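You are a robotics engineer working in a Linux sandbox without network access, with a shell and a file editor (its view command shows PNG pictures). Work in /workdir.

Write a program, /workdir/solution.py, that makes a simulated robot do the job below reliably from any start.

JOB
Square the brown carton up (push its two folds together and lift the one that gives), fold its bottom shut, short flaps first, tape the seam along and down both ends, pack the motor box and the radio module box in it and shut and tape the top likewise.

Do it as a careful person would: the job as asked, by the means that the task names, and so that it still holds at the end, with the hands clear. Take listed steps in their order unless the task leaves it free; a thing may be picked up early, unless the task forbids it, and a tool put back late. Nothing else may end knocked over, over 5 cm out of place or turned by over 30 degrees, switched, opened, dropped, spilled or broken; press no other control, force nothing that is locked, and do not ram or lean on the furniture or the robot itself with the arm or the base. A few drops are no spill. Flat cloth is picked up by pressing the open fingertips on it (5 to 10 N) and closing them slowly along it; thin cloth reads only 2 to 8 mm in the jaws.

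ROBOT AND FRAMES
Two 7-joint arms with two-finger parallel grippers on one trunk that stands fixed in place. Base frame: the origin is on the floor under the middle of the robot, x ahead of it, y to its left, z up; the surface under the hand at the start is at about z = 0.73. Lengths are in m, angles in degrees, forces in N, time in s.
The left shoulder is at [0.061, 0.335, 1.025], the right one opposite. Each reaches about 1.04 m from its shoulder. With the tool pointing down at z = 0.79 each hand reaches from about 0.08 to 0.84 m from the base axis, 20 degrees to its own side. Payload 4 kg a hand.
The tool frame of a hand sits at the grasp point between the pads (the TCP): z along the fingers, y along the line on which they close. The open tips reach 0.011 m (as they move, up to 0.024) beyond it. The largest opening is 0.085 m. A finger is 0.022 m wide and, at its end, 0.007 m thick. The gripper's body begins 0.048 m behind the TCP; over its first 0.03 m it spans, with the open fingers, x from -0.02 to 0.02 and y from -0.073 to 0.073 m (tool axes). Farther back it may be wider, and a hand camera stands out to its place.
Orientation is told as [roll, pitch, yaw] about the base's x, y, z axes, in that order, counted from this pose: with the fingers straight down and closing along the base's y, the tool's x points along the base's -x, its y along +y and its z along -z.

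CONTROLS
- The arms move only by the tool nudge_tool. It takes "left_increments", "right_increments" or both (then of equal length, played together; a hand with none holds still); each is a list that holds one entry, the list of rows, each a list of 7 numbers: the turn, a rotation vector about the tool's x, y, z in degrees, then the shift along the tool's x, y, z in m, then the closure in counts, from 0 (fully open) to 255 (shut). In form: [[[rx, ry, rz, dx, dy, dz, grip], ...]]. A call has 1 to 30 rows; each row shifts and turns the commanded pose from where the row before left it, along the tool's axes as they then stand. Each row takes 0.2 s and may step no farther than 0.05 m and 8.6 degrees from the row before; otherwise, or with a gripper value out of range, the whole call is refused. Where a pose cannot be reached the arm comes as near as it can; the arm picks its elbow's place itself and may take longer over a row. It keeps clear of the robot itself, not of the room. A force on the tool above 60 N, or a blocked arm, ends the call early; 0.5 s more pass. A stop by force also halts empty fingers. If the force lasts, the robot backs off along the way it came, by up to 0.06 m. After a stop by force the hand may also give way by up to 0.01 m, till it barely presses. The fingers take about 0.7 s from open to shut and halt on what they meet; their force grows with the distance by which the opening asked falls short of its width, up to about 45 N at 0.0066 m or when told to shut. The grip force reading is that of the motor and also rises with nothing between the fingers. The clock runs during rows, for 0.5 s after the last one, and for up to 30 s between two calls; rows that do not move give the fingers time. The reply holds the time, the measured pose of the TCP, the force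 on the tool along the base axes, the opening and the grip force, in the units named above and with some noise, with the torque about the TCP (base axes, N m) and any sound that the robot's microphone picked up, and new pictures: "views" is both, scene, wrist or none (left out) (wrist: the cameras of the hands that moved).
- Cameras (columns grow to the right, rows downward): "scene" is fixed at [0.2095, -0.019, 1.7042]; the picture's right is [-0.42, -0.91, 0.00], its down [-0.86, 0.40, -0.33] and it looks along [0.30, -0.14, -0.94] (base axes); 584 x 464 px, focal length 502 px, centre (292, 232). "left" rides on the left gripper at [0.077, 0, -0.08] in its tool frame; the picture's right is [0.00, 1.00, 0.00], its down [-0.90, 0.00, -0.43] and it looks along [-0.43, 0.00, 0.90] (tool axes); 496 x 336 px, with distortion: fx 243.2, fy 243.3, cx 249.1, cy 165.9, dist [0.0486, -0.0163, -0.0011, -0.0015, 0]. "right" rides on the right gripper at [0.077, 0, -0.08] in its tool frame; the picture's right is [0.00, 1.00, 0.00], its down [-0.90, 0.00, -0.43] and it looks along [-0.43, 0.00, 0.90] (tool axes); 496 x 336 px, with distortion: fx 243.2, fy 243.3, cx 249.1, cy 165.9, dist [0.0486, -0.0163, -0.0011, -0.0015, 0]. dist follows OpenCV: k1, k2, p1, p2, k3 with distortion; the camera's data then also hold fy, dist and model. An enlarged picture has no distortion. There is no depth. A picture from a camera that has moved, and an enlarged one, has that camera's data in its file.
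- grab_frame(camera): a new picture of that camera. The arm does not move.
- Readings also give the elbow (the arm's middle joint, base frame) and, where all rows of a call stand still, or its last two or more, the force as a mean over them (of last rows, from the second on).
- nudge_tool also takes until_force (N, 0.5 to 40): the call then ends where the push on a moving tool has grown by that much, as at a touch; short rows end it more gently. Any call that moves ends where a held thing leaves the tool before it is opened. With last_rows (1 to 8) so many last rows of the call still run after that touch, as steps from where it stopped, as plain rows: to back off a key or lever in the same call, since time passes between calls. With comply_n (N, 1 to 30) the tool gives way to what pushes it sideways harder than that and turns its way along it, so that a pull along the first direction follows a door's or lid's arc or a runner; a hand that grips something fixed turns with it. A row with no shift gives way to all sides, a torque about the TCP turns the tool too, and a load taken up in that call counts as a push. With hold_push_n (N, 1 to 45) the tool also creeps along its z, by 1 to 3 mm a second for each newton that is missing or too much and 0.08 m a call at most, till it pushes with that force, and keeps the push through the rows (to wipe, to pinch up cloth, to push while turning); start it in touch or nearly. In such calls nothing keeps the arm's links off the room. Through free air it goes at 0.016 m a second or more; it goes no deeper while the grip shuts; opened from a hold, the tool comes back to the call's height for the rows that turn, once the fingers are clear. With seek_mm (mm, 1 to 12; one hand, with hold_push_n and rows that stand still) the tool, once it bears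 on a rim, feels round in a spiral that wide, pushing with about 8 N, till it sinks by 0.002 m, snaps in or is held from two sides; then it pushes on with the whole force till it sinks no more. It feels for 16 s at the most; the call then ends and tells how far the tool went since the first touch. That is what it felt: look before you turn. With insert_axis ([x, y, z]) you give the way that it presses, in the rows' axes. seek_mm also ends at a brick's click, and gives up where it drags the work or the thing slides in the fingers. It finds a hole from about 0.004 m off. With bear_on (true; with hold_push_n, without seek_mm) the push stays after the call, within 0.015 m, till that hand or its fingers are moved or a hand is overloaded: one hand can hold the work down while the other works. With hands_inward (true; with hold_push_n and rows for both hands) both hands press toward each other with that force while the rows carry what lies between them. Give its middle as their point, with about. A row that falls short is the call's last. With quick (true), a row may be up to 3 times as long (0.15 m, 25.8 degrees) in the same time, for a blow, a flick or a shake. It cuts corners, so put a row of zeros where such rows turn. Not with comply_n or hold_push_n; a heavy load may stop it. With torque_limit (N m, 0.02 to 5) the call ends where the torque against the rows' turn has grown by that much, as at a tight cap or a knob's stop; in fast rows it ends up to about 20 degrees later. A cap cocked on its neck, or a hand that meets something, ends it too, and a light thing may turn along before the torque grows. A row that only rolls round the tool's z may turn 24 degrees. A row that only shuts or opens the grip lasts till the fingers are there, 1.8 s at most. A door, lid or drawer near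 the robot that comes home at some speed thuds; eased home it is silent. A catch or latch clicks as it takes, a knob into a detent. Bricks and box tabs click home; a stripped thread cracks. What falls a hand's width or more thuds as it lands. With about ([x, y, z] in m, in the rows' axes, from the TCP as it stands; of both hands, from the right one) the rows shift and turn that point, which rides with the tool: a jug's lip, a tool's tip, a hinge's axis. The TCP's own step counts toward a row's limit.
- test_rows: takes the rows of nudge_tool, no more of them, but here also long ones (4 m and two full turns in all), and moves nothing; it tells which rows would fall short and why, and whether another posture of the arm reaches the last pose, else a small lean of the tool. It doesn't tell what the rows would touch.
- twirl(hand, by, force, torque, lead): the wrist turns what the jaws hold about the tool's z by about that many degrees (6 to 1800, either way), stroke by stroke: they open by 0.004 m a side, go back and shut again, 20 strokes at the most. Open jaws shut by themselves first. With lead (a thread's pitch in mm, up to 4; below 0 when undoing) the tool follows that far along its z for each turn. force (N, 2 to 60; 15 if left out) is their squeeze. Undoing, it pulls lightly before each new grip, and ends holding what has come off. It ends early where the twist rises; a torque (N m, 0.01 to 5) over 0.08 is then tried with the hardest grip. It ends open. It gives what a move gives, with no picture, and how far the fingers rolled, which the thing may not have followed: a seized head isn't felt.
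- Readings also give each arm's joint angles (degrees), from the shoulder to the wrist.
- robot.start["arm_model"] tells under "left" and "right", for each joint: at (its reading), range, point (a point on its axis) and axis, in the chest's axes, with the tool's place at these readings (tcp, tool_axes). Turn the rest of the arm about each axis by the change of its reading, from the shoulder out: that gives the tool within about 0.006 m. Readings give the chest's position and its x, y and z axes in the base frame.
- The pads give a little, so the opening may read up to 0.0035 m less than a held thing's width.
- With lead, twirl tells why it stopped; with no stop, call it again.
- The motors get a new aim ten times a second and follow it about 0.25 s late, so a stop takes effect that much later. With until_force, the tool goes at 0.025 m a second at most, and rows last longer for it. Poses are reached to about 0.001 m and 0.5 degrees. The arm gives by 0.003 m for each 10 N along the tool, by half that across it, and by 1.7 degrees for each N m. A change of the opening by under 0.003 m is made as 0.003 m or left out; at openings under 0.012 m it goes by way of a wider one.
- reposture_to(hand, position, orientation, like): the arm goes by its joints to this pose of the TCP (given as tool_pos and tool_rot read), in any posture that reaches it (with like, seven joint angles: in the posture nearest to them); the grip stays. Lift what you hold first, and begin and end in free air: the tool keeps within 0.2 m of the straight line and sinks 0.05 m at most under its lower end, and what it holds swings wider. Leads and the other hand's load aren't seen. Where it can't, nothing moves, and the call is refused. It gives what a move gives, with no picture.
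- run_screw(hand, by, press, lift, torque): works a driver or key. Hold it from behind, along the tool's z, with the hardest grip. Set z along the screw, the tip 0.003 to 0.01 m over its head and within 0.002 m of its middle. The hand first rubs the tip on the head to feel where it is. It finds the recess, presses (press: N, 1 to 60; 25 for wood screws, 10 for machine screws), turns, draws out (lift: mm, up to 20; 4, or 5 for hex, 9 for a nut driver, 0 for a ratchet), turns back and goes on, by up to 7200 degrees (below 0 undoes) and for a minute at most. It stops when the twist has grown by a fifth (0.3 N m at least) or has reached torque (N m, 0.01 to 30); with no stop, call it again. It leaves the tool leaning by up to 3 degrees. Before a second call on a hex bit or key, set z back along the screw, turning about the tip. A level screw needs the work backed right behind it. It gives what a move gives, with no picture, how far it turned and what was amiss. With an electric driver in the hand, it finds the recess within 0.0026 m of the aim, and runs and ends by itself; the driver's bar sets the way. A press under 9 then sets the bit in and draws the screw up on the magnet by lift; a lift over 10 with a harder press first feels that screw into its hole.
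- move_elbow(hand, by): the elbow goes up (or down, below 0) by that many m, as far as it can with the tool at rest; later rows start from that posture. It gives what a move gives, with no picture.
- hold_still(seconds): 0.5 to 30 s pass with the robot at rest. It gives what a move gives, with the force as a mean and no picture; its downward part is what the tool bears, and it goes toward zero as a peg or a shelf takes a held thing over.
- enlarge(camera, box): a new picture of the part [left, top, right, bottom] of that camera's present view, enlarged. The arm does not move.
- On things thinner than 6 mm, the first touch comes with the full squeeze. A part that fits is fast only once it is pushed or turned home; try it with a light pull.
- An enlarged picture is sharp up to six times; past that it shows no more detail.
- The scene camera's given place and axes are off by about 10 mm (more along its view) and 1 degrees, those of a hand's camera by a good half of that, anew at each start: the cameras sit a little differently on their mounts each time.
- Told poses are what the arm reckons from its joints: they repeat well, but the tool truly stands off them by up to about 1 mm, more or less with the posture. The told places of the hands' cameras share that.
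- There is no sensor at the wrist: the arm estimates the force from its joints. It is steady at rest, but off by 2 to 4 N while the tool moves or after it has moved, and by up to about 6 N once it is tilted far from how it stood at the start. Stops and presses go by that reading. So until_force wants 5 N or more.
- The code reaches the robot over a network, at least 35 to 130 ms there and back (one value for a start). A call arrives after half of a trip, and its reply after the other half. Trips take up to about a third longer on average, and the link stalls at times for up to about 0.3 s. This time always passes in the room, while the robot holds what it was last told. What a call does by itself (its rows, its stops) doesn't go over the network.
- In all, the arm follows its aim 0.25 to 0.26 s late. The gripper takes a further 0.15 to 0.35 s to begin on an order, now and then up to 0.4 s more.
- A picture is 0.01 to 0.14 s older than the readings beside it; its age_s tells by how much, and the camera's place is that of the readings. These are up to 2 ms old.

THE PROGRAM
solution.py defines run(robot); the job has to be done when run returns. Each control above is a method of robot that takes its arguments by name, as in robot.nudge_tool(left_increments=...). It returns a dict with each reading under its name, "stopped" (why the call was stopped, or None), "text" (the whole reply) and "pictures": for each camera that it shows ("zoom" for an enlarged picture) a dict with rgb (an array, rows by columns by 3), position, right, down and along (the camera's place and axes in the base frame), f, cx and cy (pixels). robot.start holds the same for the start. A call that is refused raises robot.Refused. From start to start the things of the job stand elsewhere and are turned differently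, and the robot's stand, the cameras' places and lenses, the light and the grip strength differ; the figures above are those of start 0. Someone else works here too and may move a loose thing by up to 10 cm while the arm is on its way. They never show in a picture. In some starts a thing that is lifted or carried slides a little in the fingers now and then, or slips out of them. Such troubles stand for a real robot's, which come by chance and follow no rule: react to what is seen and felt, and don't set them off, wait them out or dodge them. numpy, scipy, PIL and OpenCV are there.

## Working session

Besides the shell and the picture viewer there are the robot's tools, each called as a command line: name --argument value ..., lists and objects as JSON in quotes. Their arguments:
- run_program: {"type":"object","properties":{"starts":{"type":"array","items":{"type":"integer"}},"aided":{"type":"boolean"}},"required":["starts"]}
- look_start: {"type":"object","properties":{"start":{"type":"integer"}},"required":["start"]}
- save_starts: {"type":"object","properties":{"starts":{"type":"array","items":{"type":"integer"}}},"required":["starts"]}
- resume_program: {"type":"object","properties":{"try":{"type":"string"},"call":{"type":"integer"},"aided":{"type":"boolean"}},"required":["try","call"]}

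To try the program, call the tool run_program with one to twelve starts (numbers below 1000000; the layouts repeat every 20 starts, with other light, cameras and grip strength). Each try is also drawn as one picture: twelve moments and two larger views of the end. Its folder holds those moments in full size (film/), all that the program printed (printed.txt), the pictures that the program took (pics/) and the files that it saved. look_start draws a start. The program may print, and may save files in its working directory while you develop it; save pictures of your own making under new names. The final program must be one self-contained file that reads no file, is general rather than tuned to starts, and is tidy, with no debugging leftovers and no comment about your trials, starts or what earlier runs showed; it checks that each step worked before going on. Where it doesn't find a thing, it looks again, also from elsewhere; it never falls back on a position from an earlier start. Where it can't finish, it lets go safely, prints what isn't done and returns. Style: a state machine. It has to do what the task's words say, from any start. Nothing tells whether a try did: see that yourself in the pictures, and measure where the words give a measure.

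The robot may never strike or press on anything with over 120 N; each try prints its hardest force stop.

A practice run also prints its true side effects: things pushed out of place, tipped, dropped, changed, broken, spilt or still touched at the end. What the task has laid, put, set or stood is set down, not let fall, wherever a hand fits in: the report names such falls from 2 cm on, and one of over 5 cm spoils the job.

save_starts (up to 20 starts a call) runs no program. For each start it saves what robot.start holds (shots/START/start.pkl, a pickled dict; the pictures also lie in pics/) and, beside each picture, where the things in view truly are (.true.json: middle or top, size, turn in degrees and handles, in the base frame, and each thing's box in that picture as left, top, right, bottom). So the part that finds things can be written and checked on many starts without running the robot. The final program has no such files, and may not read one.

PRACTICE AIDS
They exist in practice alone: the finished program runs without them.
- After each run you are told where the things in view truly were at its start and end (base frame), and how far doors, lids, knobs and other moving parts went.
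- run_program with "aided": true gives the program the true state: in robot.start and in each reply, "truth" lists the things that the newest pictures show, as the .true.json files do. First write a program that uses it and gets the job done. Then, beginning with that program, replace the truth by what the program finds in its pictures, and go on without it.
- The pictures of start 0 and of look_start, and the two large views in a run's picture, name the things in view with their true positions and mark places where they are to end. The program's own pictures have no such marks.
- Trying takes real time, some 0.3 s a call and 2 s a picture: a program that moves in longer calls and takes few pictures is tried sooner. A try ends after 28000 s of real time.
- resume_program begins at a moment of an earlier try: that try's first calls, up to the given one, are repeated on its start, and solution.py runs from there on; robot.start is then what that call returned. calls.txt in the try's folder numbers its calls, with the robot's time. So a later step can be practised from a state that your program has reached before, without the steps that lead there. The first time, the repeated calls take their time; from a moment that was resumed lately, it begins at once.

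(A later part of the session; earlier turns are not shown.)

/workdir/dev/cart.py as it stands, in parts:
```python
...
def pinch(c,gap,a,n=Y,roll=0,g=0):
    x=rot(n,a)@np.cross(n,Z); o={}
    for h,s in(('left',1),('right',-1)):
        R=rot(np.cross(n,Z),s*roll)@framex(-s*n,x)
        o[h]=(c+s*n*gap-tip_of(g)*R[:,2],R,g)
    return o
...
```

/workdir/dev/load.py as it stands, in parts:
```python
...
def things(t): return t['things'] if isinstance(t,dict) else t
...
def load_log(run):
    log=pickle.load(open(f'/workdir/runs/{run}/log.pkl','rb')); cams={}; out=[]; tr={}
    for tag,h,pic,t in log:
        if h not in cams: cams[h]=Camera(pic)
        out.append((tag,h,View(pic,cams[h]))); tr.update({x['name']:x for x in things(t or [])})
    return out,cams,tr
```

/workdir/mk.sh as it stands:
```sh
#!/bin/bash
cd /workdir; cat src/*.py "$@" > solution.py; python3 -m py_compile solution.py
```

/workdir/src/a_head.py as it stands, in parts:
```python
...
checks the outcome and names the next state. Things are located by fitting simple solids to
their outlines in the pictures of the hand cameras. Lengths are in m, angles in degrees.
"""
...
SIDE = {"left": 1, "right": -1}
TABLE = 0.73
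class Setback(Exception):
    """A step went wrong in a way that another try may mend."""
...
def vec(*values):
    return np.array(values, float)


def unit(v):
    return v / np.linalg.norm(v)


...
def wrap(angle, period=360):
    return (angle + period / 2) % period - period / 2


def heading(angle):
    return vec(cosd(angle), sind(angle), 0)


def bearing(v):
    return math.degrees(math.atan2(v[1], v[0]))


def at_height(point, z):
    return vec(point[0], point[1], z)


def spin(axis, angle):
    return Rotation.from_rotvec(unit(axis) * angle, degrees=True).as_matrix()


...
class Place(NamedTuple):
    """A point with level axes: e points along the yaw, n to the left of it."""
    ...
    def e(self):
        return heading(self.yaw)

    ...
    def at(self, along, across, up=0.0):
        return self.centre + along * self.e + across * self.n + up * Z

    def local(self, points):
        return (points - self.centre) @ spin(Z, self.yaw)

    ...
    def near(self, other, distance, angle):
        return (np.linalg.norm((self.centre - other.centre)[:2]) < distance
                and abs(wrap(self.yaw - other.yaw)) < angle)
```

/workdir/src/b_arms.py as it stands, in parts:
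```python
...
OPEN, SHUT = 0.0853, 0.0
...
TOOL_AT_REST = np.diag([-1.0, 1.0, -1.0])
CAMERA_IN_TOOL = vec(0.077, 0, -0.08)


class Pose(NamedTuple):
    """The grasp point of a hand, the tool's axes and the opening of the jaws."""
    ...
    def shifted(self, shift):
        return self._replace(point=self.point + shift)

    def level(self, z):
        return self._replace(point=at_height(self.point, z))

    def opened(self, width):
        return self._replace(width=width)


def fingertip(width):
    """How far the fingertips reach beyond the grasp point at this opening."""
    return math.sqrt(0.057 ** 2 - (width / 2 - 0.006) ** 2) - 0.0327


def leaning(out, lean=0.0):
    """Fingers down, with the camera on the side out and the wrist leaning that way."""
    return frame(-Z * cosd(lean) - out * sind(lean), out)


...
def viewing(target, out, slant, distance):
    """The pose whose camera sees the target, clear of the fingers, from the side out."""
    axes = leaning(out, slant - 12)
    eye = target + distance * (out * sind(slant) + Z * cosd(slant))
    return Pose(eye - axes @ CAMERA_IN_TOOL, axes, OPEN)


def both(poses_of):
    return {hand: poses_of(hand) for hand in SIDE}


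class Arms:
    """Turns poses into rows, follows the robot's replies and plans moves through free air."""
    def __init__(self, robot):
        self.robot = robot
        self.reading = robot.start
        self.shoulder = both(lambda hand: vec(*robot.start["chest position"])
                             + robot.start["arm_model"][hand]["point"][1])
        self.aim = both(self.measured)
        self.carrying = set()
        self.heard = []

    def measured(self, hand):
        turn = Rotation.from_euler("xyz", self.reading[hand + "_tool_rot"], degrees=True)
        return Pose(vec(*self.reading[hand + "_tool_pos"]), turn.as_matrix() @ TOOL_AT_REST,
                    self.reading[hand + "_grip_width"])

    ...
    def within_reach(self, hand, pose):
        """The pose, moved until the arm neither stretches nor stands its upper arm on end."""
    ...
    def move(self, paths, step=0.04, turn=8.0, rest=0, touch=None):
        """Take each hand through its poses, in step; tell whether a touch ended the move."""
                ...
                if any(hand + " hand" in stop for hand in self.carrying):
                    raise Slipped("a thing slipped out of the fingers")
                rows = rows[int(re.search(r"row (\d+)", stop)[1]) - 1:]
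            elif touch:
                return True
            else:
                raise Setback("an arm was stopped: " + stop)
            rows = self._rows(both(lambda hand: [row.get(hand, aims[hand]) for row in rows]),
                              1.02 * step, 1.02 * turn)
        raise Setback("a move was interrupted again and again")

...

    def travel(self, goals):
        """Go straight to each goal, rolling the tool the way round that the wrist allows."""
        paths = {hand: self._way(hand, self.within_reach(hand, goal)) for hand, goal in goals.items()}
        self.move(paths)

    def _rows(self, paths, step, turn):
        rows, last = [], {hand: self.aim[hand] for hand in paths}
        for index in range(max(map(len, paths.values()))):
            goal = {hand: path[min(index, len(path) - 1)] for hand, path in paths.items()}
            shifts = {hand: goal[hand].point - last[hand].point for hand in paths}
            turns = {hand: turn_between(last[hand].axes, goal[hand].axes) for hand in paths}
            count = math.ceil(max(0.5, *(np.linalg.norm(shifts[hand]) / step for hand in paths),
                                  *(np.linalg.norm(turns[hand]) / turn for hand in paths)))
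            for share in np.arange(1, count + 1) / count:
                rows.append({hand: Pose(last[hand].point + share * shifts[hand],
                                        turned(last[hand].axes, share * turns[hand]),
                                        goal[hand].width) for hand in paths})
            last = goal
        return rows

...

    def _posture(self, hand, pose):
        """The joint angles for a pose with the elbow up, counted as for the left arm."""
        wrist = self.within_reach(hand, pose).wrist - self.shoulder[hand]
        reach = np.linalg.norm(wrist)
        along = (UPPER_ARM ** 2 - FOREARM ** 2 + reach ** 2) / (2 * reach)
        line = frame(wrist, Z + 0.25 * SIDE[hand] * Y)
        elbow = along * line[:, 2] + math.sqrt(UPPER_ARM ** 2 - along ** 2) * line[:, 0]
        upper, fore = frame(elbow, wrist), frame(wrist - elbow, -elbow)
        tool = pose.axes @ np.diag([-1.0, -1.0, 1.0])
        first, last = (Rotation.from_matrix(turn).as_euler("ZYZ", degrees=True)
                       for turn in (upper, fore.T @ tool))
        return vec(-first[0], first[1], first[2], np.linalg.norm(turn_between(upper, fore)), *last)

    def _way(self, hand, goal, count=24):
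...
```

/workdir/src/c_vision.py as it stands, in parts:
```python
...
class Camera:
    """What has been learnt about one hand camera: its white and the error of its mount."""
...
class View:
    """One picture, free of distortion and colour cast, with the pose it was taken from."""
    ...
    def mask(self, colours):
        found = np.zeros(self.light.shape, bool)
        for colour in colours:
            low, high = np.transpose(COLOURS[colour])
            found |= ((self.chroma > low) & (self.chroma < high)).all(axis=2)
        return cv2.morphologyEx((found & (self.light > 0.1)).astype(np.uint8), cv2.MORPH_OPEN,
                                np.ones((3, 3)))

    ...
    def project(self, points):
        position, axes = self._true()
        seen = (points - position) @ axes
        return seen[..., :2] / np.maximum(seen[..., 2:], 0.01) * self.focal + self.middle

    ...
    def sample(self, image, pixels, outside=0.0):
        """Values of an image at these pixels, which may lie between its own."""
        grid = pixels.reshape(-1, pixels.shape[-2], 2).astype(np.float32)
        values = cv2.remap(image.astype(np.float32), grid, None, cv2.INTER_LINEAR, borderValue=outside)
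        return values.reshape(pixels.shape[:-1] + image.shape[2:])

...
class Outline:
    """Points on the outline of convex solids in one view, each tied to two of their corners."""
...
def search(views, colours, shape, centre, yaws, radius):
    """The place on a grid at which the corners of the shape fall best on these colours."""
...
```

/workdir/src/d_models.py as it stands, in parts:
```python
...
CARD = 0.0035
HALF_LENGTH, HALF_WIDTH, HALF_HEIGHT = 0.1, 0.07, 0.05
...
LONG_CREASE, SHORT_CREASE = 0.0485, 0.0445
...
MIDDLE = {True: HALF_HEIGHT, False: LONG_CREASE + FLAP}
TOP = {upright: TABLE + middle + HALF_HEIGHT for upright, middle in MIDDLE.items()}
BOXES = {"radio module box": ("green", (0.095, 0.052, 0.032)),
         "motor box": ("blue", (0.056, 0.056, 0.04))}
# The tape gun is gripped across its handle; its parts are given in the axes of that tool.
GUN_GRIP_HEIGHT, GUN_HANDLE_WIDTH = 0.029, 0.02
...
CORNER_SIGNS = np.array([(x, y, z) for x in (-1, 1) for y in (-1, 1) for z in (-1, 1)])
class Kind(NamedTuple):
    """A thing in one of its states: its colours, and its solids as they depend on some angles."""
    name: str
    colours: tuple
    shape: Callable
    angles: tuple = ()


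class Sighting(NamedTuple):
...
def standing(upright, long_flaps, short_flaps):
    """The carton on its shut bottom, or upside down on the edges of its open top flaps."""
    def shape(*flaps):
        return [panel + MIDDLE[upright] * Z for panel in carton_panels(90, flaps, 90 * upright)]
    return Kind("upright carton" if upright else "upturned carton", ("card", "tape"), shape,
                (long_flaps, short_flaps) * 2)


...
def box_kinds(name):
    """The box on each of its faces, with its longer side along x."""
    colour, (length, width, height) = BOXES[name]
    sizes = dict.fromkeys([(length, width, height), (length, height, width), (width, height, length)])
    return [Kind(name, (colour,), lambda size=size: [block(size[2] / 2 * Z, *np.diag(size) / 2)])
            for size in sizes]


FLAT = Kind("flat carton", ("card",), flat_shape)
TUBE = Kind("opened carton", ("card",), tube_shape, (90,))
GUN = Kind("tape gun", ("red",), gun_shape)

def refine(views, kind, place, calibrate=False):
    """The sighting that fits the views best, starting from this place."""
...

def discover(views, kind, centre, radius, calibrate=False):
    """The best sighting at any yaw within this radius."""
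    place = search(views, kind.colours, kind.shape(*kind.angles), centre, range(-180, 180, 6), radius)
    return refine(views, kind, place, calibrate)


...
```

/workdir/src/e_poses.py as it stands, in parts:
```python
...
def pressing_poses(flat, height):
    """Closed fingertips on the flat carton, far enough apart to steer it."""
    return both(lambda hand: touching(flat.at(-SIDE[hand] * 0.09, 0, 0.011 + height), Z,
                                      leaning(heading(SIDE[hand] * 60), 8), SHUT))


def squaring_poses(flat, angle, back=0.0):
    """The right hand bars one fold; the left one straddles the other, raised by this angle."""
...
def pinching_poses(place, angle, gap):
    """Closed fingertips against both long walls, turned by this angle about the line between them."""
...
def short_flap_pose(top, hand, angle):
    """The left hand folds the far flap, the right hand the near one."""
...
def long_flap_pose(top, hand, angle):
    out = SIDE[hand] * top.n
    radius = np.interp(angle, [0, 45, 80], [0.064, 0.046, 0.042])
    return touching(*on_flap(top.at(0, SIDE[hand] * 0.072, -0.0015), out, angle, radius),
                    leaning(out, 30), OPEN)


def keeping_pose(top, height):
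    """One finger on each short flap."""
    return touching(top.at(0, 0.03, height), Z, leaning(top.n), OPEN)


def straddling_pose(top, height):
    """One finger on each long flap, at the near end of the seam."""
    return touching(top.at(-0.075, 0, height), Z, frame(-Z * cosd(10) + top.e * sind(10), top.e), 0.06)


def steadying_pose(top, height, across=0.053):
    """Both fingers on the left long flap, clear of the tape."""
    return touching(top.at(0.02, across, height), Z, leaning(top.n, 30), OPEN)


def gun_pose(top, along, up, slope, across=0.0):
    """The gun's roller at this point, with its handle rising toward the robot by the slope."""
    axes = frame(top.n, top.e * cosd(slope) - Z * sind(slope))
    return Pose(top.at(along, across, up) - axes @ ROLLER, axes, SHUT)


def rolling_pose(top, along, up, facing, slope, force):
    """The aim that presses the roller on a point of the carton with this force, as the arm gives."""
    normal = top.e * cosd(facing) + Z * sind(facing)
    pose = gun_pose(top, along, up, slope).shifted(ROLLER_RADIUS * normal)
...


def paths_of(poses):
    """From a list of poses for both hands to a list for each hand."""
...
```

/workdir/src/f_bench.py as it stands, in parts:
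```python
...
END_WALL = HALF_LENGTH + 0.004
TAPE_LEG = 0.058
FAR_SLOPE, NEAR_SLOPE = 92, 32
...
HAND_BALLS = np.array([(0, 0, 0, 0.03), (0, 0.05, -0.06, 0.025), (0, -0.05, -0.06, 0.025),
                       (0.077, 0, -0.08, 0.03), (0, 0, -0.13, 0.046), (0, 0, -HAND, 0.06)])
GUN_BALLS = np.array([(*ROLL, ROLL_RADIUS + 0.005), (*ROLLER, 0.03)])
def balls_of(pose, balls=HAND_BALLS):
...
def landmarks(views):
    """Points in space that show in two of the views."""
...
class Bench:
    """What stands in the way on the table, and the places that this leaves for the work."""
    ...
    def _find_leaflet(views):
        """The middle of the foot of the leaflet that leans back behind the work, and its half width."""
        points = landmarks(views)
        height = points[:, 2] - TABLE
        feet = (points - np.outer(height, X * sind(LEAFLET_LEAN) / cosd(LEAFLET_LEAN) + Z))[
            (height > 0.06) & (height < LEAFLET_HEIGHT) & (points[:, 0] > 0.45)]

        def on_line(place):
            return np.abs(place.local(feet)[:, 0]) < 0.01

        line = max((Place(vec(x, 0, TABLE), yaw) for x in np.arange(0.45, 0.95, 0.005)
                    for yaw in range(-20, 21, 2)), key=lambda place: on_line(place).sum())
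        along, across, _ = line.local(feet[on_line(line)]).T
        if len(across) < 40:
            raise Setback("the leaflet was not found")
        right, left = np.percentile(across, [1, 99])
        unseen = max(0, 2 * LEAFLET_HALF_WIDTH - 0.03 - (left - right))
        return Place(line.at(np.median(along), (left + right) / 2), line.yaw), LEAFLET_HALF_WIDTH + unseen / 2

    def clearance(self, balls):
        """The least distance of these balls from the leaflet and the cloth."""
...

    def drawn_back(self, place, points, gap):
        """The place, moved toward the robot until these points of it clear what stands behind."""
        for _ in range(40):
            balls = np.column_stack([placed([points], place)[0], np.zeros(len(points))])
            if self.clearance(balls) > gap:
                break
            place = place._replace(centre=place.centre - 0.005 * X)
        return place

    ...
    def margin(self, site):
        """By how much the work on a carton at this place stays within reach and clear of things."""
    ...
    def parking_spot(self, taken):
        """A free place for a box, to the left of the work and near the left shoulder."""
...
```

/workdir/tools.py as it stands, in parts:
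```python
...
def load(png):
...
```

```bash
cd /workdir; cat > dev/t7.py <<'E'
exec(open('/workdir/dev/load.py').read())
for run in '044_start1 045_start7 045_start8 045_start10 045_start12'.split():
    L,cams,tr=load_log(run); t=tr['brown carton']; c=vec(*t['centre'])+0.07*heading(t['yaw'])
    V=[v for tag,h,v in L if tag in('cal','survey')]
    s2=refine(V,FLAT,Place(at_height(c,TABLE),t['yaw']),True)
    t=tr['carton leaflet']; f=Place(at_height(t['centre'],TABLE),t['yaw']+90)
    for W in(V,V+[v for tag,h,v in L if tag=='leaf']):
        Q=f.local(landmarks(W)); n=len(Q); Q=Q[(Q[:,2]>0.03)&(Q[:,2]<0.27)]; d=Q[:,0]+0.0975-0.577*Q[:,2]; ok=np.abs(d)<0.01
        print(run,n,len(Q),ok.sum(),np.percentile(Q[ok,1],[0,2,98,100]),np.percentile(Q[ok,2],[0,50,100]))
E
python3 dev/t7.py
```

```text
044_start1 628 305 88 [-0.1964 -0.19    0.1486  0.1501] [0.0315 0.0574 0.1641]
044_start1 1391 1043 806 [-0.2014 -0.1888  0.1994  0.2165] [0.0303 0.1176 0.2618]
045_start7 453 214 89 [-0.1925 -0.1903  0.1724  0.1991] [0.0312 0.0638 0.1358]
045_start7 1292 1037 896 [-0.2047 -0.1903  0.1931  0.2072] [0.0312 0.2056 0.2617]
045_start8 384 177 81 [-0.2006 -0.197   0.1661  0.1718] [0.0316 0.1153 0.1353]
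045_start8 982 757 609 [-0.2063 -0.1921  0.1939  0.2372] [0.0312 0.1268 0.2608]
045_start10 733 420 171 [-0.1949 -0.1343  0.1729  0.1924] [0.0311 0.0614 0.1496]
045_start10 1518 1012 629 [-0.1949 -0.1689  0.1952  0.2151] [0.0303 0.0848 0.2619]
045_start12 779 425 101 [-0.2168 -0.1885  0.19    0.1902] [0.0302 0.0577 0.1607]
045_start12 1435 1008 538 [-0.2168 -0.1914  0.1906  0.2154] [0.0302 0.0946 0.2606]
```

```bash
cd /workdir; python3 - <<'E'
s=open('/workdir/src/f_bench.py').read()
s=s.replace("(height > 0.06)","(height > 0.03)")
s=s.replace('''    def drawn_back(''','''    def evasion(self, pose, with_gun):
        """How far a hand in this pose has to give way, back and up, to pass clear of things."""
        balls = balls_of(pose, np.vstack([HAND_BALLS, GUN_BALLS]) if with_gun else HAND_BALLS)
        return next(way for way in np.arange(0, 1, 0.005)
                    if self.clearance(balls + way * np.append(BACK_AND_UP, 0)) > 0.015)

    def drawn_back(''')
open('/workdir/src/f_bench.py','w').write(s)
s=open('/workdir/src/b_arms.py').read()
old=s[s.index("    def travel("):s.index("    def _rows(")]
new='''    def travel(self, goals):
        """Go to each goal through free air, rolling the tool the way round that the wrist allows."""
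        paths = {}
        for hand, goal in goals.items():
            path = self._way(hand, self.within_reach(hand, goal))
            needed = vec(*(self.evasion(hand, pose) for pose in path))
            ramps = needed - 0.025 * np.abs(np.arange(len(path)) - np.arange(len(path))[:, None])
            paths[hand] = [self.within_reach(hand, pose.shifted(way * BACK_AND_UP))
                           for pose, way in zip(path, ramps.max(axis=1))]
        self.move(paths, step=0.048, turn=8.4, rest=1)

    def rise(self, height, hands=SIDE):
        """Lift the hands straight up, where they are lower than this."""
        self.move({hand: self.within_reach(hand, self.aim[hand].level(max(height, self.aim[hand].point[2])))
                   for hand in hands}, step=0.025)

'''
s=s.replace(old,new).replace("        self.heard = []\n","        self.heard = []\n        self.evasion = lambda hand, pose: 0.0\n")
s=s.replace("CAMERA_IN_TOOL = vec(0.077, 0, -0.08)\n","CAMERA_IN_TOOL = vec(0.077, 0, -0.08)\nBACK_AND_UP = unit(Z - X)\n")
s=s.replace("1.02 * step, 1.02 * turn","1.01 * step, 1.01 * turn").replace("_posture","posture")
open('/workdir/src/b_arms.py','w').write(s)
s=open('/workdir/src/d_models.py').read()
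s=s.replace("    angles: tuple = ()\n","    angles: tuple = ()\n    yaws: range = range(-90, 90, 5)\n")
s=s.replace('GUN = Kind("tape gun", ("red",), gun_shape)','GUN = Kind("tape gun", ("red",), gun_shape, yaws=range(-180, 180, 5))')
old=s[s.index("def discover("):]
new='''def recognise(views, kinds, place, radius=0.13):
    """The best sighting of any of these kinds, at this place or else within the radius."""
    def best(sightings):
        return max(sightings, key=lambda sighting: sighting.score)

    sighting = best(refine(views, kind, place) for kind in kinds)
    if sighting.score < 0.8:
        sighting = best([sighting] + [refine(views, kind, search(
            views, kind.colours, kind.shape(*kind.angles), place.centre, kind.yaws, radius)) for kind in kinds])
    return refine(views, FLAT, flat_by_slits(views, sighting.place)) if sighting.kind is FLAT else sighting


def spot(views, kind):
    """Roughly where the views agree on a patch of the thing's colour and size."""
    corners = np.vstack(kind.shape(*kind.angles))
    area = cv2.contourArea(cv2.convexHull(corners[:, :2].astype(np.float32)))
    patches = [patch for view in views for patch in view.patches(kind.colours, TABLE + corners[:, 2].mean())
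               if 0.15 * area < patch.area < 5 * area and patch.middle[0] > 0.18]
    if not patches:
        raise Setback(f"the {kind.name} was not found")
    middles, areas = np.array([patch.middle for patch in patches]), vec(*(patch.area for patch in patches))
    votes = np.minimum(areas, area) * (np.linalg.norm(middles - middles[:, None], axis=2) < 0.7 * area ** 0.5)
    return Place(at_height(np.average(middles, axis=0, weights=votes[votes.sum(axis=1).argmax()]), TABLE), 0)


def flat_by_slits(views, place):
    """Of the two yaws at which a flat carton fits, the one at which its slits look darkest."""
    def brightness(place):
        slits = np.array([[place.at(along, side * across, 0.011) for side in (1, -1)
                           for across in np.linspace(0.06, 0.11, 8)]
                          for along in np.arange(-0.045, -0.015, 0.001)])
        return sum(view.sample(view.light, view.project(slits), 1).mean(axis=1).min() for view in views)
    return min((Place(place.centre, wrap(place.yaw + turn + 90) - 90) for turn in (0, 180)), key=brightness)


def still_there(views, sighting):
    """Whether the views show the thing's outline where it was sighted."""
    expected = found = 0
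    for view in views:
        outline = Outline(view, sighting.solids)
        expected += len(outline.pixels)
        distance = np.linalg.norm(view.position - np.vstack(sighting.solids), axis=1).min()
        outline.snap(view.mask(sighting.kind.colours), round(0.007 * view.focal[0] / max(distance, 0.1)))
        found += len(outline.pixels)
    return (found + 10) / (expected + 10) > 0.65


def tape_share(views, points, aside):
    """The share of these points at which some view shows tape, going by the bare card aside of them."""
    def tan(view, points):
        pixels = view.project(points)
        return np.where(view.sample(view.hidden, pixels, 1) > 0, np.nan, view.sample(view.chroma, pixels).sum(axis=1))

    taped = [tan(view, points + share * aside) - np.fmin(tan(view, points + aside), tan(view, points - aside)) > 0.2
             for view in views for share in (-0.25, 0.25)]
    return np.any(taped, axis=0).mean()


'''
s=s.replace(old,new)
open('/workdir/src/d_models.py','w').write(s)
E
cat > src/g_job.py <<'E'
# ------------------------------------------------------------------------------------ job

class State(Enum):
    SURVEY = "find the things"
    CLEAR = "move the boxes out of the way"
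    ALIGN = "lay the flat carton ready"
    SQUARE = "square the carton up"
    STAND = "stand the carton bottom up"
    FOLD_SHORT = "fold the short flaps"
    FOLD_LONG = "fold the long flaps"
    TAPE = "tape the seam"
    CHECK_TAPE = "check the tape"
    TURN = "turn the carton upright"
    PACK = "pack the boxes"
    DONE = "done"


TRIES = 5
GOOD_FIT, POOR_FIT = 0.6, 0.3
# For each box: its place along the carton and the side of the hand's camera, toward the middle.
SLOTS = {"radio module box": (0.043, 180), "motor box": (-0.043, 0)}
CARTON_FLOOR = 2 * CARD


class Job:
    """The state machine. Each state is the method of its name and returns the next state."""

    def __init__(self, robot):
        self.robot = robot
        self.arms = Arms(robot)
        self.cameras = both(lambda hand: Camera(robot.start["pictures"][hand]))
        self.bench = None
        self.carton = self.gun = None
        self.boxes, self.packed = {}, set()
        self.upright = False

    def run(self):
        state, setbacks = State.SURVEY, {}
        while state is not State.DONE:
            print(state.value)
            try:
                state = getattr(self, state.name.lower())()
            except (Setback, self.robot.Refused) as setback:
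                print("setback:", setback)
                stage = (state, self.upright)
                setbacks[stage] = setbacks.get(stage, 0) + 1
                self.withdraw()
                if setbacks[stage] == TRIES:
                    print("not done:", self.undone(state))
                    return
        self.withdraw()
        print("the carton is packed and taped")

    def undone(self, state):
        order = [step.value for step in State][:-1]
        closing = order[order.index(State.FOLD_SHORT.value):order.index(State.TURN.value)]
        steps = order + [step + " at the top" for step in closing]
        on_top = self.upright and state.value in closing
        return ", ".join(steps[steps.index(state.value + " at the top" * on_top):])

    # ---- looking

    def snap(self, hands=SIDE):
        return [View(self.robot.grab_frame(camera=hand)["pictures"][hand], self.cameras[hand]) for hand in hands]

    def look(self, poses):
        self.arms.travel(poses)
        return self.snap(poses)

    def side_for(self, hand, target, offset):
        """The side of the target that lies so many degrees inward from the hand's shoulder."""
        return heading(bearing(self.arms.shoulder[hand] - target) + SIDE[hand] * offset)

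    def overview(self):
        """Wide views of the whole table."""
        views = []
        for left, right in ((0.22, -0.15), (0.0, -0.37)):
            views += self.look({"left": viewing(vec(0.47, left, TABLE), heading(-105), 12, 0.45),
                                "right": viewing(vec(0.47, right, TABLE), heading(105), 12, 0.45)})
        return views

    def see(self, kinds, place, poses_for):
        """Look closely at a thing; if it is not near its last place, look over the table for it."""
        for attempt in range(4):
            sighting = recognise(self.look(poses_for(place, attempt)), kinds, place)
            if sighting.score > GOOD_FIT and sighting.place.near(place, 0.04, 360):
                return sighting
            place = sighting.place if sighting.score > POOR_FIT else spot(self.overview(), kinds[0])
        raise Setback(f"the {kinds[0].name} was not recognised")

    def see_carton(self, *kinds):
        height = np.vstack(kinds[0].shape(*kinds[0].angles))[:, 2].max() / 2
        sighting = self.see(kinds, self.carton, lambda place, attempt: both(lambda hand: viewing(
            place.at(0, 0, height), heading(SIDE[hand] * (65 + 20 * (attempt % 2))), 45, 0.35 + 0.02 * attempt)))
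        self.carton = sighting.place
        return sighting

    def see_standing(self, long_flaps, short_flaps):
        """Look at the standing carton, and bring it back to its site if it stands out of reach."""
        sighting = self.see_carton(standing(self.upright, long_flaps, short_flaps))
        if self.bench.margin(self.carton) < min(self.bench.margin(self.bench.site), 0.01) - 0.015:
            height = 0.07 if self.upright else 0.087
            self.carry_carton(self.carton.at(0, 0, height), height, 0, TABLE + height + 0.02)
            sighting = self.see_carton(sighting.kind)
        return sighting

    def confirm(self, sighting, hands=SIDE):
        if not still_there(self.snap(hands), sighting):
            raise Setback(f"the {sighting.kind.name} has moved")

    # ---- moving

    def rest(self, *hands):
        self.arms.travel({hand: Pose(vec(0.42, SIDE[hand] * 0.37, 1.04), leaning(heading(-SIDE[hand] * 30)), OPEN)
                          for hand in hands})

    def withdraw(self):
        try:
            self.arms.rise(1.0)
            self.rest(*SIDE)
        except (Setback, self.robot.Refused) as setback:
            print("setback:", setback)

    def lower(self, poses):
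        """Go down to these poses gently; anything met on the way is a setback."""
        if self.arms.move(poses, step=0.02, touch=12):
            raise Setback("a hand met something on its way down")

    def take(self, hand, grip, opening, name):
        """Close the hand on a thing that should be as wide as the grip."""
        self.arms.move({hand: grip.opened(opening).shifted(0.06 * Z)})
        self.lower({hand: grip.opened(opening)})
        if abs(self.arms.grip(hand, SHUT if hand == "right" else grip.width - 0.01) - grip.width) > 0.007:
            self.arms.grip(hand, opening)
            raise Setback(f"the {name} is not in the fingers")
        self.arms.carrying.add(hand)

    def set_down(self, hand, grip, opening):
        """Lower what the hand holds until it stands, and let go."""
        held = grip.opened(self.arms.aim[hand].width)
        self.arms.move({hand: held.shifted(0.025 * Z)}, step=0.02)
        self.arms.move({hand: held.shifted(-0.001 * Z)}, step=0.004, touch=8)
        self.arms.carrying.discard(hand)
        self.arms.grip(hand, opening)

    def carry_carton(self, pinch, end_height, angle, lift):
        """Pinch the carton at this point, turn it by the angle and set it down at the site."""
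        arms, start = self.arms, Place(pinch, self.carton.yaw)
        end = self.bench.site.level(TABLE + end_height)
        for hand, pose in pinching_poses(start.level(pinch[2] + 0.16), 0, 0.05).items():
            arms.travel({hand: pose})
        arms.move(paths_of([pinching_poses(start, 0, 0.03), pinching_poses(start, 0, 0.012)]), step=0.025)
        arms.move(pinching_poses(start, 0, -0.006), step=0.003, rest=2)
        path = [pinching_poses(start.level(pinch[2] + 0.02), 0, -0.006), pinching_poses(start.level(lift), 0, -0.006)]
        for share in np.linspace(0, 1, 2 + angle // 6)[1:]:
            place = Place(at_height(pinch + share * (end.centre - pinch), lift), start.yaw + share * (end.yaw - start.yaw))
            path.append(pinching_poses(place, share * angle, -0.006))
        arms.move(paths_of(path + [pinching_poses(end.level(end.centre[2] + 0.01), angle, -0.006)]), step=0.015, turn=7)
        arms.move(pinching_poses(end, angle, -0.006), step=0.003, rest=2)
        self.carton = self.bench.site
        arms.move(pinching_poses(end, angle, 0.01), step=0.003)
        arms.move(paths_of([pinching_poses(end.level(end.centre[2] + 0.03), angle, 0.035),
                            pinching_poses(end.level(1.0), angle, 0.055)]))

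    # ---- boxes

    def strain(self, grip, name):
        """How awkward it is for the left hand to hold a box like this."""
        fingers = grip.point + np.outer([1, -1], (grip.width / 2 + 0.016) * grip.axes[:, 1])
        crowding = sum(max(0, 0.02 - (np.abs(place.local(fingers)[:, :2]) - vec(*BOXES[other][1][:2]) / 2)
                           .max(axis=1).min()) for other, place in self.boxes.items() if other != name)
        reach = self.arms.reach("left", grip.shifted(0.08 * Z))
        roll = abs(self.arms.posture("left", grip)[6])
        return (1 + grip.axes[2, 2] + max(0, roll - 130) / 100 + 10 * crowding + 10 * max(0, reach - 0.7)
                + 10 * max(0, 0.005 - self.bench.clearance(balls_of(grip)[1:])))

    def see_box(self, name):
        sighting = self.see(box_kinds(name), self.boxes[name], lambda place, attempt: {"left": viewing(
            place.at(0, 0, 0.02), self.side_for("left", place.centre, 70 - 140 * (attempt % 2)), 30, 0.3)})
        self.boxes[name] = sighting.place
        return sighting

    def grip_for(self, box):
        size = np.ptp(box.kind.shape()[0], axis=0)
        tips = box.place.at(0, 0, max(0.015, size[2] - 0.022))
        grips = []
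        for quarter, lean in itertools.product(range(4), (0, -18, 18, -35, 35)):
            axes, width = leaning(heading(box.place.yaw + 90 * quarter), lean), size[1 - quarter % 2]
            if width < 0.06:
                grips.append(Pose(tips - fingertip(width) * axes[:, 2], axes, width))
        return min(grips, key=lambda grip: self.strain(grip, box.kind.name))

    def pick_box(self, name):
        """Lift a box; give the grip as it would be with the box at the origin."""
        box = self.see_box(name)
        grip = self.grip_for(box)
        views = self.look({"left": grip.opened(OPEN).shifted(0.1 * Z)})
        closer = refine(views, box.kind, box.place)
        if closer.score < POOR_FIT or not closer.place.near(box.place, 0.008, 8):
            raise Setback(f"the {name} has moved")
        grip = grip.shifted((closer.place.centre - box.place.centre) / 2)
        self.take("left", grip, grip.width + 0.024, name)
        self.arms.rise(grip.point[2] + 0.08, ["left"])
        return grip.shifted(-(box.place.centre + closer.place.centre) / 2)

    @staticmethod
    def regrip(grip, centre, yaw):
        """The same grip on a box that stands at this centre, with the hand's camera on this side."""
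        turn = spin(Z, yaw - bearing(grip.axes[:, 0]))
        return Pose(centre + turn @ grip.point, turn @ grip.axes, grip.width)

    def park_box(self, name, grip):
        parking = self.bench.parking_spot([place.centre for other, place in self.boxes.items() if other != name])
        grip = min((self.regrip(grip, parking.centre, yaw) for yaw in (0, 90, -90, 180)),
                   key=lambda grip: self.strain(grip, name))
        self.arms.travel({"left": grip.opened(self.arms.aim["left"].width).shifted(0.08 * Z)})
        self.set_down("left", grip, grip.width + 0.024)
        self.boxes[name] = Place(parking.centre, bearing(grip.axes[:, 0]))
        self.arms.rise(grip.point[2] + 0.1, ["left"])

    # ---- the states

    def survey(self):
        for camera in self.cameras.values():
            camera.error = np.zeros(7)
        views = self.overview()
        flat = recognise(views, [FLAT], spot(views, FLAT))
        centre = flat.place.centre
        for hand, other in itertools.permutations(SIDE):
            self.rest(other)
            for offset, slant, distance in ((60, 30, 0.38), (140, 8, 0.28), (220, 8, 0.4), (290, 35, 0.33)):
                views += self.look({hand: viewing(centre, self.side_for(hand, centre, offset), slant, distance)})
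        flat = refine(views, FLAT, flat_by_slits(views, flat.place), calibrate=True)
        if flat.score < 0.7:
            raise Setback("the flat carton was not recognised")
        self.carton, self.bench = flat.place, Bench(views, self.arms.shoulder, flat.place)
        self.arms.evasion = lambda hand, pose: self.bench.evasion(pose, hand == "right" and hand in self.arms.carrying)
        self.boxes = {name: spot(views, box_kinds(name)[0]) for name in BOXES}
        self.gun = spot(views, GUN)
        return State.CLEAR

    def clear(self):
        self.rest("right")
        for name in sorted(BOXES, key=lambda name: -self.boxes[name].centre[1]):
            if self.boxes[name].centre[1] < self.bench.flat_place.centre[1] + 0.28:
                self.park_box(name, self.pick_box(name))
        return State.ALIGN

    def align(self):
        goal = self.bench.flat_place
        for _ in range(4):
            flat = self.see_carton(FLAT)
            if self.carton.near(goal, 0.02, 6):
                return State.SQUARE
            for hand, pose in pressing_poses(self.carton, 0.1).items():
                self.arms.travel({hand: pose})
            self.confirm(flat)
            self.lower(pressing_poses(self.carton, 0.006))
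            self.arms.move(pressing_poses(self.carton, -0.006), step=0.003, rest=2)
            corners = CORNER_SIGNS * vec(0.17, 0.12, 0)
            path = [Place(at_height([self.carton.centre[0], goal.centre[1]], TABLE), self.carton.yaw)]
            path += [goal._replace(yaw=yaw) for yaw in np.linspace(self.carton.yaw, goal.yaw, 20)]
            path = [self.bench.drawn_back(place, corners, 0.01) for place in path]
            self.arms.move(paths_of([pressing_poses(place, -0.006) for place in path]), step=0.01, rest=1)
            self.carton = goal
            self.arms.rise(0.86)
        raise Setback("the flat carton does not follow the fingers")

    def square(self):
        arms = self.arms
        sighting = self.see_carton(FLAT, TUBE)
        if sighting.kind is FLAT:
            flat = self.carton
            if not flat.near(self.bench.flat_place, 0.025, 8):
                return State.ALIGN
            ready = squaring_poses(flat, 0, back=0.014)
            arms.travel(both(lambda hand: ready[hand].shifted(0.1 * Z)))
            self.confirm(sighting)
            self.lower(ready)
            arms.move(squaring_poses(flat, 0), step=0.003, rest=2)
            for angles in ([0.3, 0.6, 1, 1.5, 2, 3, 4, 5, 6], [7, 8, 9, *range(10, 89, 2)]):
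                arms.move(paths_of([squaring_poses(flat, angle) for angle in angles]), rest=2)
            away = squaring_poses(flat, 88, back=0.02)["right"]
            arms.move({"right": [away, away.shifted(0.1 * Z + 0.04 * flat.e)]})
            arms.move({"left": [squaring_poses(flat, angle)["left"] for angle in [*range(90, 131, 2), *range(131, 140)]]}, rest=3)
            arms.move({"left": [squaring_poses(flat, angle)["left"] for angle in range(138, 89, -2)]}, rest=3)
            arms.move({"left": arms.aim["left"].shifted(0.05 * Z)}, step=0.005)
            arms.rise(1.0)
            self.carton = Place(flat.at(0.1, 0), flat.yaw + 90)
            sighting = self.see_carton(TUBE, FLAT)
        if sighting.kind is FLAT or abs(sighting.angles[0] - 90) > 10:
            raise Setback("the carton is not square")
        return State.STAND

    def stand(self):
        self.see_carton(TUBE)
        offset = LONG_CREASE - 0.015
        self.carry_carton(self.carton.at(-offset, 0, HALF_LENGTH + CARD), MIDDLE[False] + offset, 90, TABLE + 0.2)
        return State.FOLD_SHORT

    def fold_short(self):
        arms = self.arms
        sighting = self.see_standing(0, 0)
        top = self.carton.level(TOP[self.upright])
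        for hand in SIDE:
            arms.travel({hand: short_flap_pose(top, hand, -25).shifted(0.05 * Z)})
        self.confirm(sighting)
        arms.move(both(lambda hand: [short_flap_pose(top, hand, angle) for angle in range(-25, 123, 7)]), rest=2)
        arms.move(both(lambda hand: [short_flap_pose(top, hand, angle) for angle in range(112, 51, -12)]))
        arms.move(both(lambda hand: [arms.aim[hand].shifted(0.07 * Z + SIDE[hand] * (0.03 * top.e + across * top.n))
                                     for across in (0, 0.1)]))
        return State.FOLD_LONG

    def fold_long(self):
        arms = self.arms
        sighting = self.see_standing(0, 60)
        top = self.carton.level(TOP[self.upright])

        def folding(hand, *angles):
            return [long_flap_pose(top, hand, angle) for angle in range(*angles)]

        arms.travel({"right": long_flap_pose(top, "right", -25).shifted(0.06 * Z - 0.05 * top.n)})
        arms.travel({"left": keeping_pose(top, 0.1)})
        self.confirm(sighting)
        arms.move({"left": keeping_pose(top, -0.024)}, step=0.008, rest=2)
        arms.move({"right": folding("right", -25, 66, 5)}, rest=2)
        arms.move({"left": [keeping_pose(top, 0.1), long_flap_pose(top, "left", -25).shifted(0.06 * Z + 0.01 * top.n)]})
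        arms.move({"left": folding("left", -25, 66, 5)}, rest=1)
        arms.move(both(lambda hand: folding(hand, 70, 96, 5)), rest=2)
        arms.move(both(lambda hand: folding(hand, 85, 20, -10)))
        arms.move(both(lambda hand: arms.aim[hand].shifted(0.08 * Z + 0.06 * SIDE[hand] * top.n)))
        return State.TAPE

    def tape(self):
        sighting = self.see_standing(45, 70)
        grip = self.pick_gun()
        try:
            self.run_gun(sighting)
        finally:
            self.return_gun(grip)
        return State.CHECK_TAPE

    def pick_gun(self):
        gun = self.see([GUN], self.gun, lambda place, attempt: {"right": viewing(
            place.at(0, 0, 0.03), heading(100 - 30 * attempt), 25, 0.33)})
        views = self.look({"right": viewing(gun.place.at(0.03, 0, 0.03), gun.place.e, 8, 0.27)})
        closer = refine(views, GUN, gun.place)
        self.gun = closer.place
        if closer.score < GOOD_FIT or not closer.place.near(gun.place, 0.008, 5):
            raise Setback("the tape gun has moved")
        grip = Pose(self.gun.at(0, 0, GUN_GRIP_HEIGHT), leaning(self.gun.e), GUN_HANDLE_WIDTH)
        self.arms.travel({"right": grip.opened(0.06).shifted(0.1 * Z)})
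        self.confirm(closer, ["right"])
        self.take("right", grip, 0.06, GUN.name)
        return grip

    def run_gun(self, sighting):
        """Lay one strip up the far wall, along the seam and down the near wall, and cut it."""
        arms, top = self.arms, self.carton.level(TOP[self.upright])

        def roll(*stations, **pace):
            arms.move({"right": [rolling_pose(top, *station) for station in stations]}, **pace)

        arms.rise(0.87, ["right"])
        arms.travel({"left": viewing(top.centre, heading(top.yaw + 60), 55, 0.42)})
        arms.travel({"right": gun_pose(top, 0, 1.0 - top.centre[2], 40, across=-0.2)})
        self.confirm(sighting, ["left"])
        arms.move({"right": [gun_pose(top, 0.135, 0.08, FAR_SLOPE), gun_pose(top, 0.128, -TAPE_LEG, FAR_SLOPE)]},
                  step=0.025, turn=6)
        arms.travel({"left": straddling_pose(top, 0.09)})
        arms.move({"left": straddling_pose(top, -0.009)}, step=0.006, rest=2)
        arms.heard.clear()
        roll((END_WALL, -TAPE_LEG, 0, FAR_SLOPE, 6), step=0.004, rest=2)
        roll(*[(END_WALL - 0.004 * facing / 90, -0.005 + 0.005 * facing / 90, facing, FAR_SLOPE, 6)
               for facing in range(0, 91, 15)], (0.04, 0, 90, FAR_SLOPE, 8), step=0.005, rest=2)
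        arms.move({"left": [straddling_pose(top, 0.03), straddling_pose(top, 0.06).shifted(0.14 * top.n)]}, step=0.02)
        arms.travel({"left": steadying_pose(top, 0.04, 0.09)})
        arms.move({"left": [steadying_pose(top, 0.01), steadying_pose(top, -0.011)]}, step=0.005, rest=2)
        roll(*[(along, 0, 90, np.interp(along, [-0.1, 0.04], [NEAR_SLOPE, FAR_SLOPE]), 7)
               for along in np.linspace(0.03, -0.1, 14)], step=0.006, turn=3, rest=1)
        arms.move({"right": [gun_pose(top, along, up, NEAR_SLOPE)
                             for along, up in ((-0.118, 0.006), (-0.124, -0.002), (-0.124, -0.01))]}, step=0.004)
        roll((-END_WALL, -0.01, 180, NEAR_SLOPE, 7.5), step=0.004, rest=1)
        roll((-END_WALL, -TAPE_LEG, 180, NEAR_SLOPE, 7.5), step=0.005, rest=1)
        roll((-END_WALL, -TAPE_LEG, 180, 46, 6), (-END_WALL, -TAPE_LEG, 180, 56, 4), turn=3, rest=1)
        arms.move({"right": [gun_pose(top, -0.135, -TAPE_LEG, 55), gun_pose(top, -0.135, 0.04, 55, across=-0.06)]},
                  step=0.025)

    def return_gun(self, grip):
        arms, top = self.arms, self.carton.level(TOP[self.upright])
        arms.rise(1.0, ["left"])
        arms.travel({"left": viewing(top.centre, heading(top.yaw + 55), 50, 0.36)})
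        arms.travel({"right": gun_pose(top, 0, 1.0 - top.centre[2], 40, across=-0.2)})
        arms.travel({"right": grip.opened(SHUT).shifted(0.11 * Z)})
        self.set_down("right", grip, 0.06)
        arms.rise(0.95, ["right"])

    def check_tape(self):
        self.see_carton(standing(self.upright, 90, 90))
        self.rest("right")
        top = self.carton.level(TOP[self.upright])
        seam = np.array([top.at(along, 0) for along in np.linspace(-0.09, 0.09, 19)])
        shares, views = [], []
        for end, side in ((1, 50), (-1, 205)):
            leg = np.array([top.at(end * END_WALL, 0, -down) for down in np.linspace(0.012, 0.04, 8)])
            views += self.look({"left": viewing(top.at(end * 0.07, 0, -0.02), heading(top.yaw + side), 55, 0.27)})
            shares.append(tape_share(views[-1:], leg, 0.048 * top.n))
        shares.append(tape_share(views, seam, 0.048 * top.n))
        print("tape", shares)
        return State.DONE if self.upright else State.TURN

    def turn(self):
        self.see_carton(standing(False, 90, 90))
        self.carry_carton(at_height(self.carton.centre, TOP[False] - 0.083), 0.083, 180, TABLE + 0.17)
        self.upright = True
        return State.PACK

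    def pack(self):
        arms = self.arms
        for name in [name for name in BOXES if name not in self.packed]:
            sighting = self.see_standing(0, 0)
            arms.travel({"right": viewing(self.carton.at(0, 0, 0.08), heading(-75), 55, 0.43)})
            grip = self.pick_box(name)
            along, side = SLOTS[name]
            grip = self.regrip(grip, self.carton.at(along, 0, CARTON_FLOOR), self.carton.yaw + side)
            held = grip.opened(arms.aim["left"].width)
            arms.travel({"left": arms.aim["left"].level(0.97)})
            arms.travel({"left": held.level(0.97)})
            self.confirm(sighting, ["right"])
            arms.move({"left": held.level(0.97)})
            self.lower({"left": held.shifted(0.025 * Z)})
            self.set_down("left", grip, grip.width + 0.012)
            arms.move({"left": arms.aim["left"].level(0.97)}, step=0.02)
            self.packed.add(name)
            del self.boxes[name]
        return State.FOLD_SHORT


def run(robot):
    Job(robot).run()
E
cat > dev/hook.py <<'E'


# ---- DEV HOOK
import pickle as _pk, traceback as _tb, time as _time, os as _os
np.set_printoptions(precision=3, suppress=True, linewidth=200)
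_T={}; _LOG=[]; _N=[0]; _FRESH=set()
class _Spy:
    def __init__(s,r): s._r=r; s.start=r.start; s.Refused=r.Refused; s.note(r.start)
    def note(s,r):
        t=r.get('truth')
        if t:
            t=t['things'] if isinstance(t,dict) else t
            _T.update({x['name']:x for x in t}); _FRESH.update(x['name'] for x in t)
    def __getattr__(s,n):
        def f(**k):
            _N[0]+=1; r=getattr(s._r,n)(**k); s.note(r)
            if n=='grab_frame': _LOG.append((_N[0],k['camera'],r['pictures'][k['camera']]))
            for l in r['text'].split('\n'):
                if 'short by' in l or (l.startswith('heard') and set(l[7:].split(', '))-{'rip'}): print(f'      [{_N[0]}]',l[:150])
            if r.get('stopped'): print(f'      [{_N[0]}] stop:',r['stopped'][:130])
            return r
        return f
def _truth(kind):
    if kind.name in BOXES: t=_T[kind.name]; return vec(*t['centre']),t['yaw'],90
    if kind is GUN: t=_T['red tape gun']; return vec(*t['centre'])+spin(Z,t['yaw'])@vec(-0.047,-0.017,0),t['yaw'],360
    t=_T['brown carton']
    if kind is FLAT: return vec(*t['centre'])+0.07*heading(t['yaw']),t['yaw'],360
    if 'brown carton back wall' in _T and 'brown carton back wall' in _FRESH: return (vec(*t['centre'])+vec(*_T['brown carton back wall']['centre']))/2,t['yaw'],90
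    return vec(*t['centre']),t['yaw'],90
def _flaps(): return ' '.join(sorted(''.join(w[0] for w in k.split()[2:]).upper()+f"{t['now']:.0f}" for k,t in _T.items() if 'now' in t and k in _FRESH))
_recognise=recognise
def recognise(views,kinds,place,radius=0.13):
    t0=_time.process_time(); s=_recognise(views,kinds,place,radius); e=''
    try: c,y,p=_truth(s.kind); e=f"err {(1000*(s.place.centre-c))[:2].round(1)} {wrap(s.place.yaw-y,p):.1f} "+(_flaps() if len(s.angles) else '')
    except KeyError: pass
    print(f"   [{_N[0]}] saw {s.kind.name} {s.place.centre[:2]} {s.place.yaw:.1f} {s.angles.round(0)} q={s.score:.2f} moved {1000*np.linalg.norm(s.place.centre-place.centre):.0f} {e} ({_time.process_time()-t0:.1f}s)")
    _FRESH.clear(); return s
def _wrap_state(name):
    f=getattr(Job,name)
    def g(self):
        a=self.arms; print(f"   [{_N[0]}] t={a.reading['time_s']:.0f}",*[[int(q) for q in a.reading[h+'_joint angles']] for h in SIDE])
        try: _pk.dump({k:v for k,v in self.__dict__.items() if k not in('robot','arms')}|{'state':name},open(f'job_{_N[0]}.pkl','wb'))
        except Exception as e: pass
        try: r=f(self)
        except Setback as e:
            print('      at',[(x.name,x.lineno) for x in _tb.extract_tb(e.__traceback__)[1:4]],*[(a.measured(h).point,[int(q) for q in a.reading[h+'_joint angles']]) for h in SIDE]); raise
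        if name=='survey':
            b=self.bench; print('   cams',*[(c.error*[1000,1000,1000,1,1,1,1]).round(1) for c in self.cameras.values()]); print(f'   edge {b.edge:.3f} leaflet',b.leaflet.centre[:2],b.leaflet.yaw,round(b.leaflet_half_width,3),'cloth',None if b.cloth is None else b.cloth.ravel(),'flat',b.flat_place.centre[:2],'site',b.site.centre[:2],b.site.yaw,round(b.margin(b.site),3))
        if name=='tape': print('   heard',{k:a.heard.count(k) for k in set(a.heard)})
        return r
    setattr(Job,name,g)
for _s in State:
    if hasattr(Job,_s.name.lower()): _wrap_state(_s.name.lower())
_run=run
def run(robot):
    try: _run(_Spy(robot))
    finally: _pk.dump(_LOG,open('views.pkl','wb'))
E
./mk.sh dev/hook.py && python3 dev/t6.py 2>&1 | tail -3
```

```text
    s=discover(V,FLAT,m,0.12); pl=flat_by_slits(V,s.place); t1=time.time()
      ^^^^^^^^
NameError: name 'discover' is not defined
```

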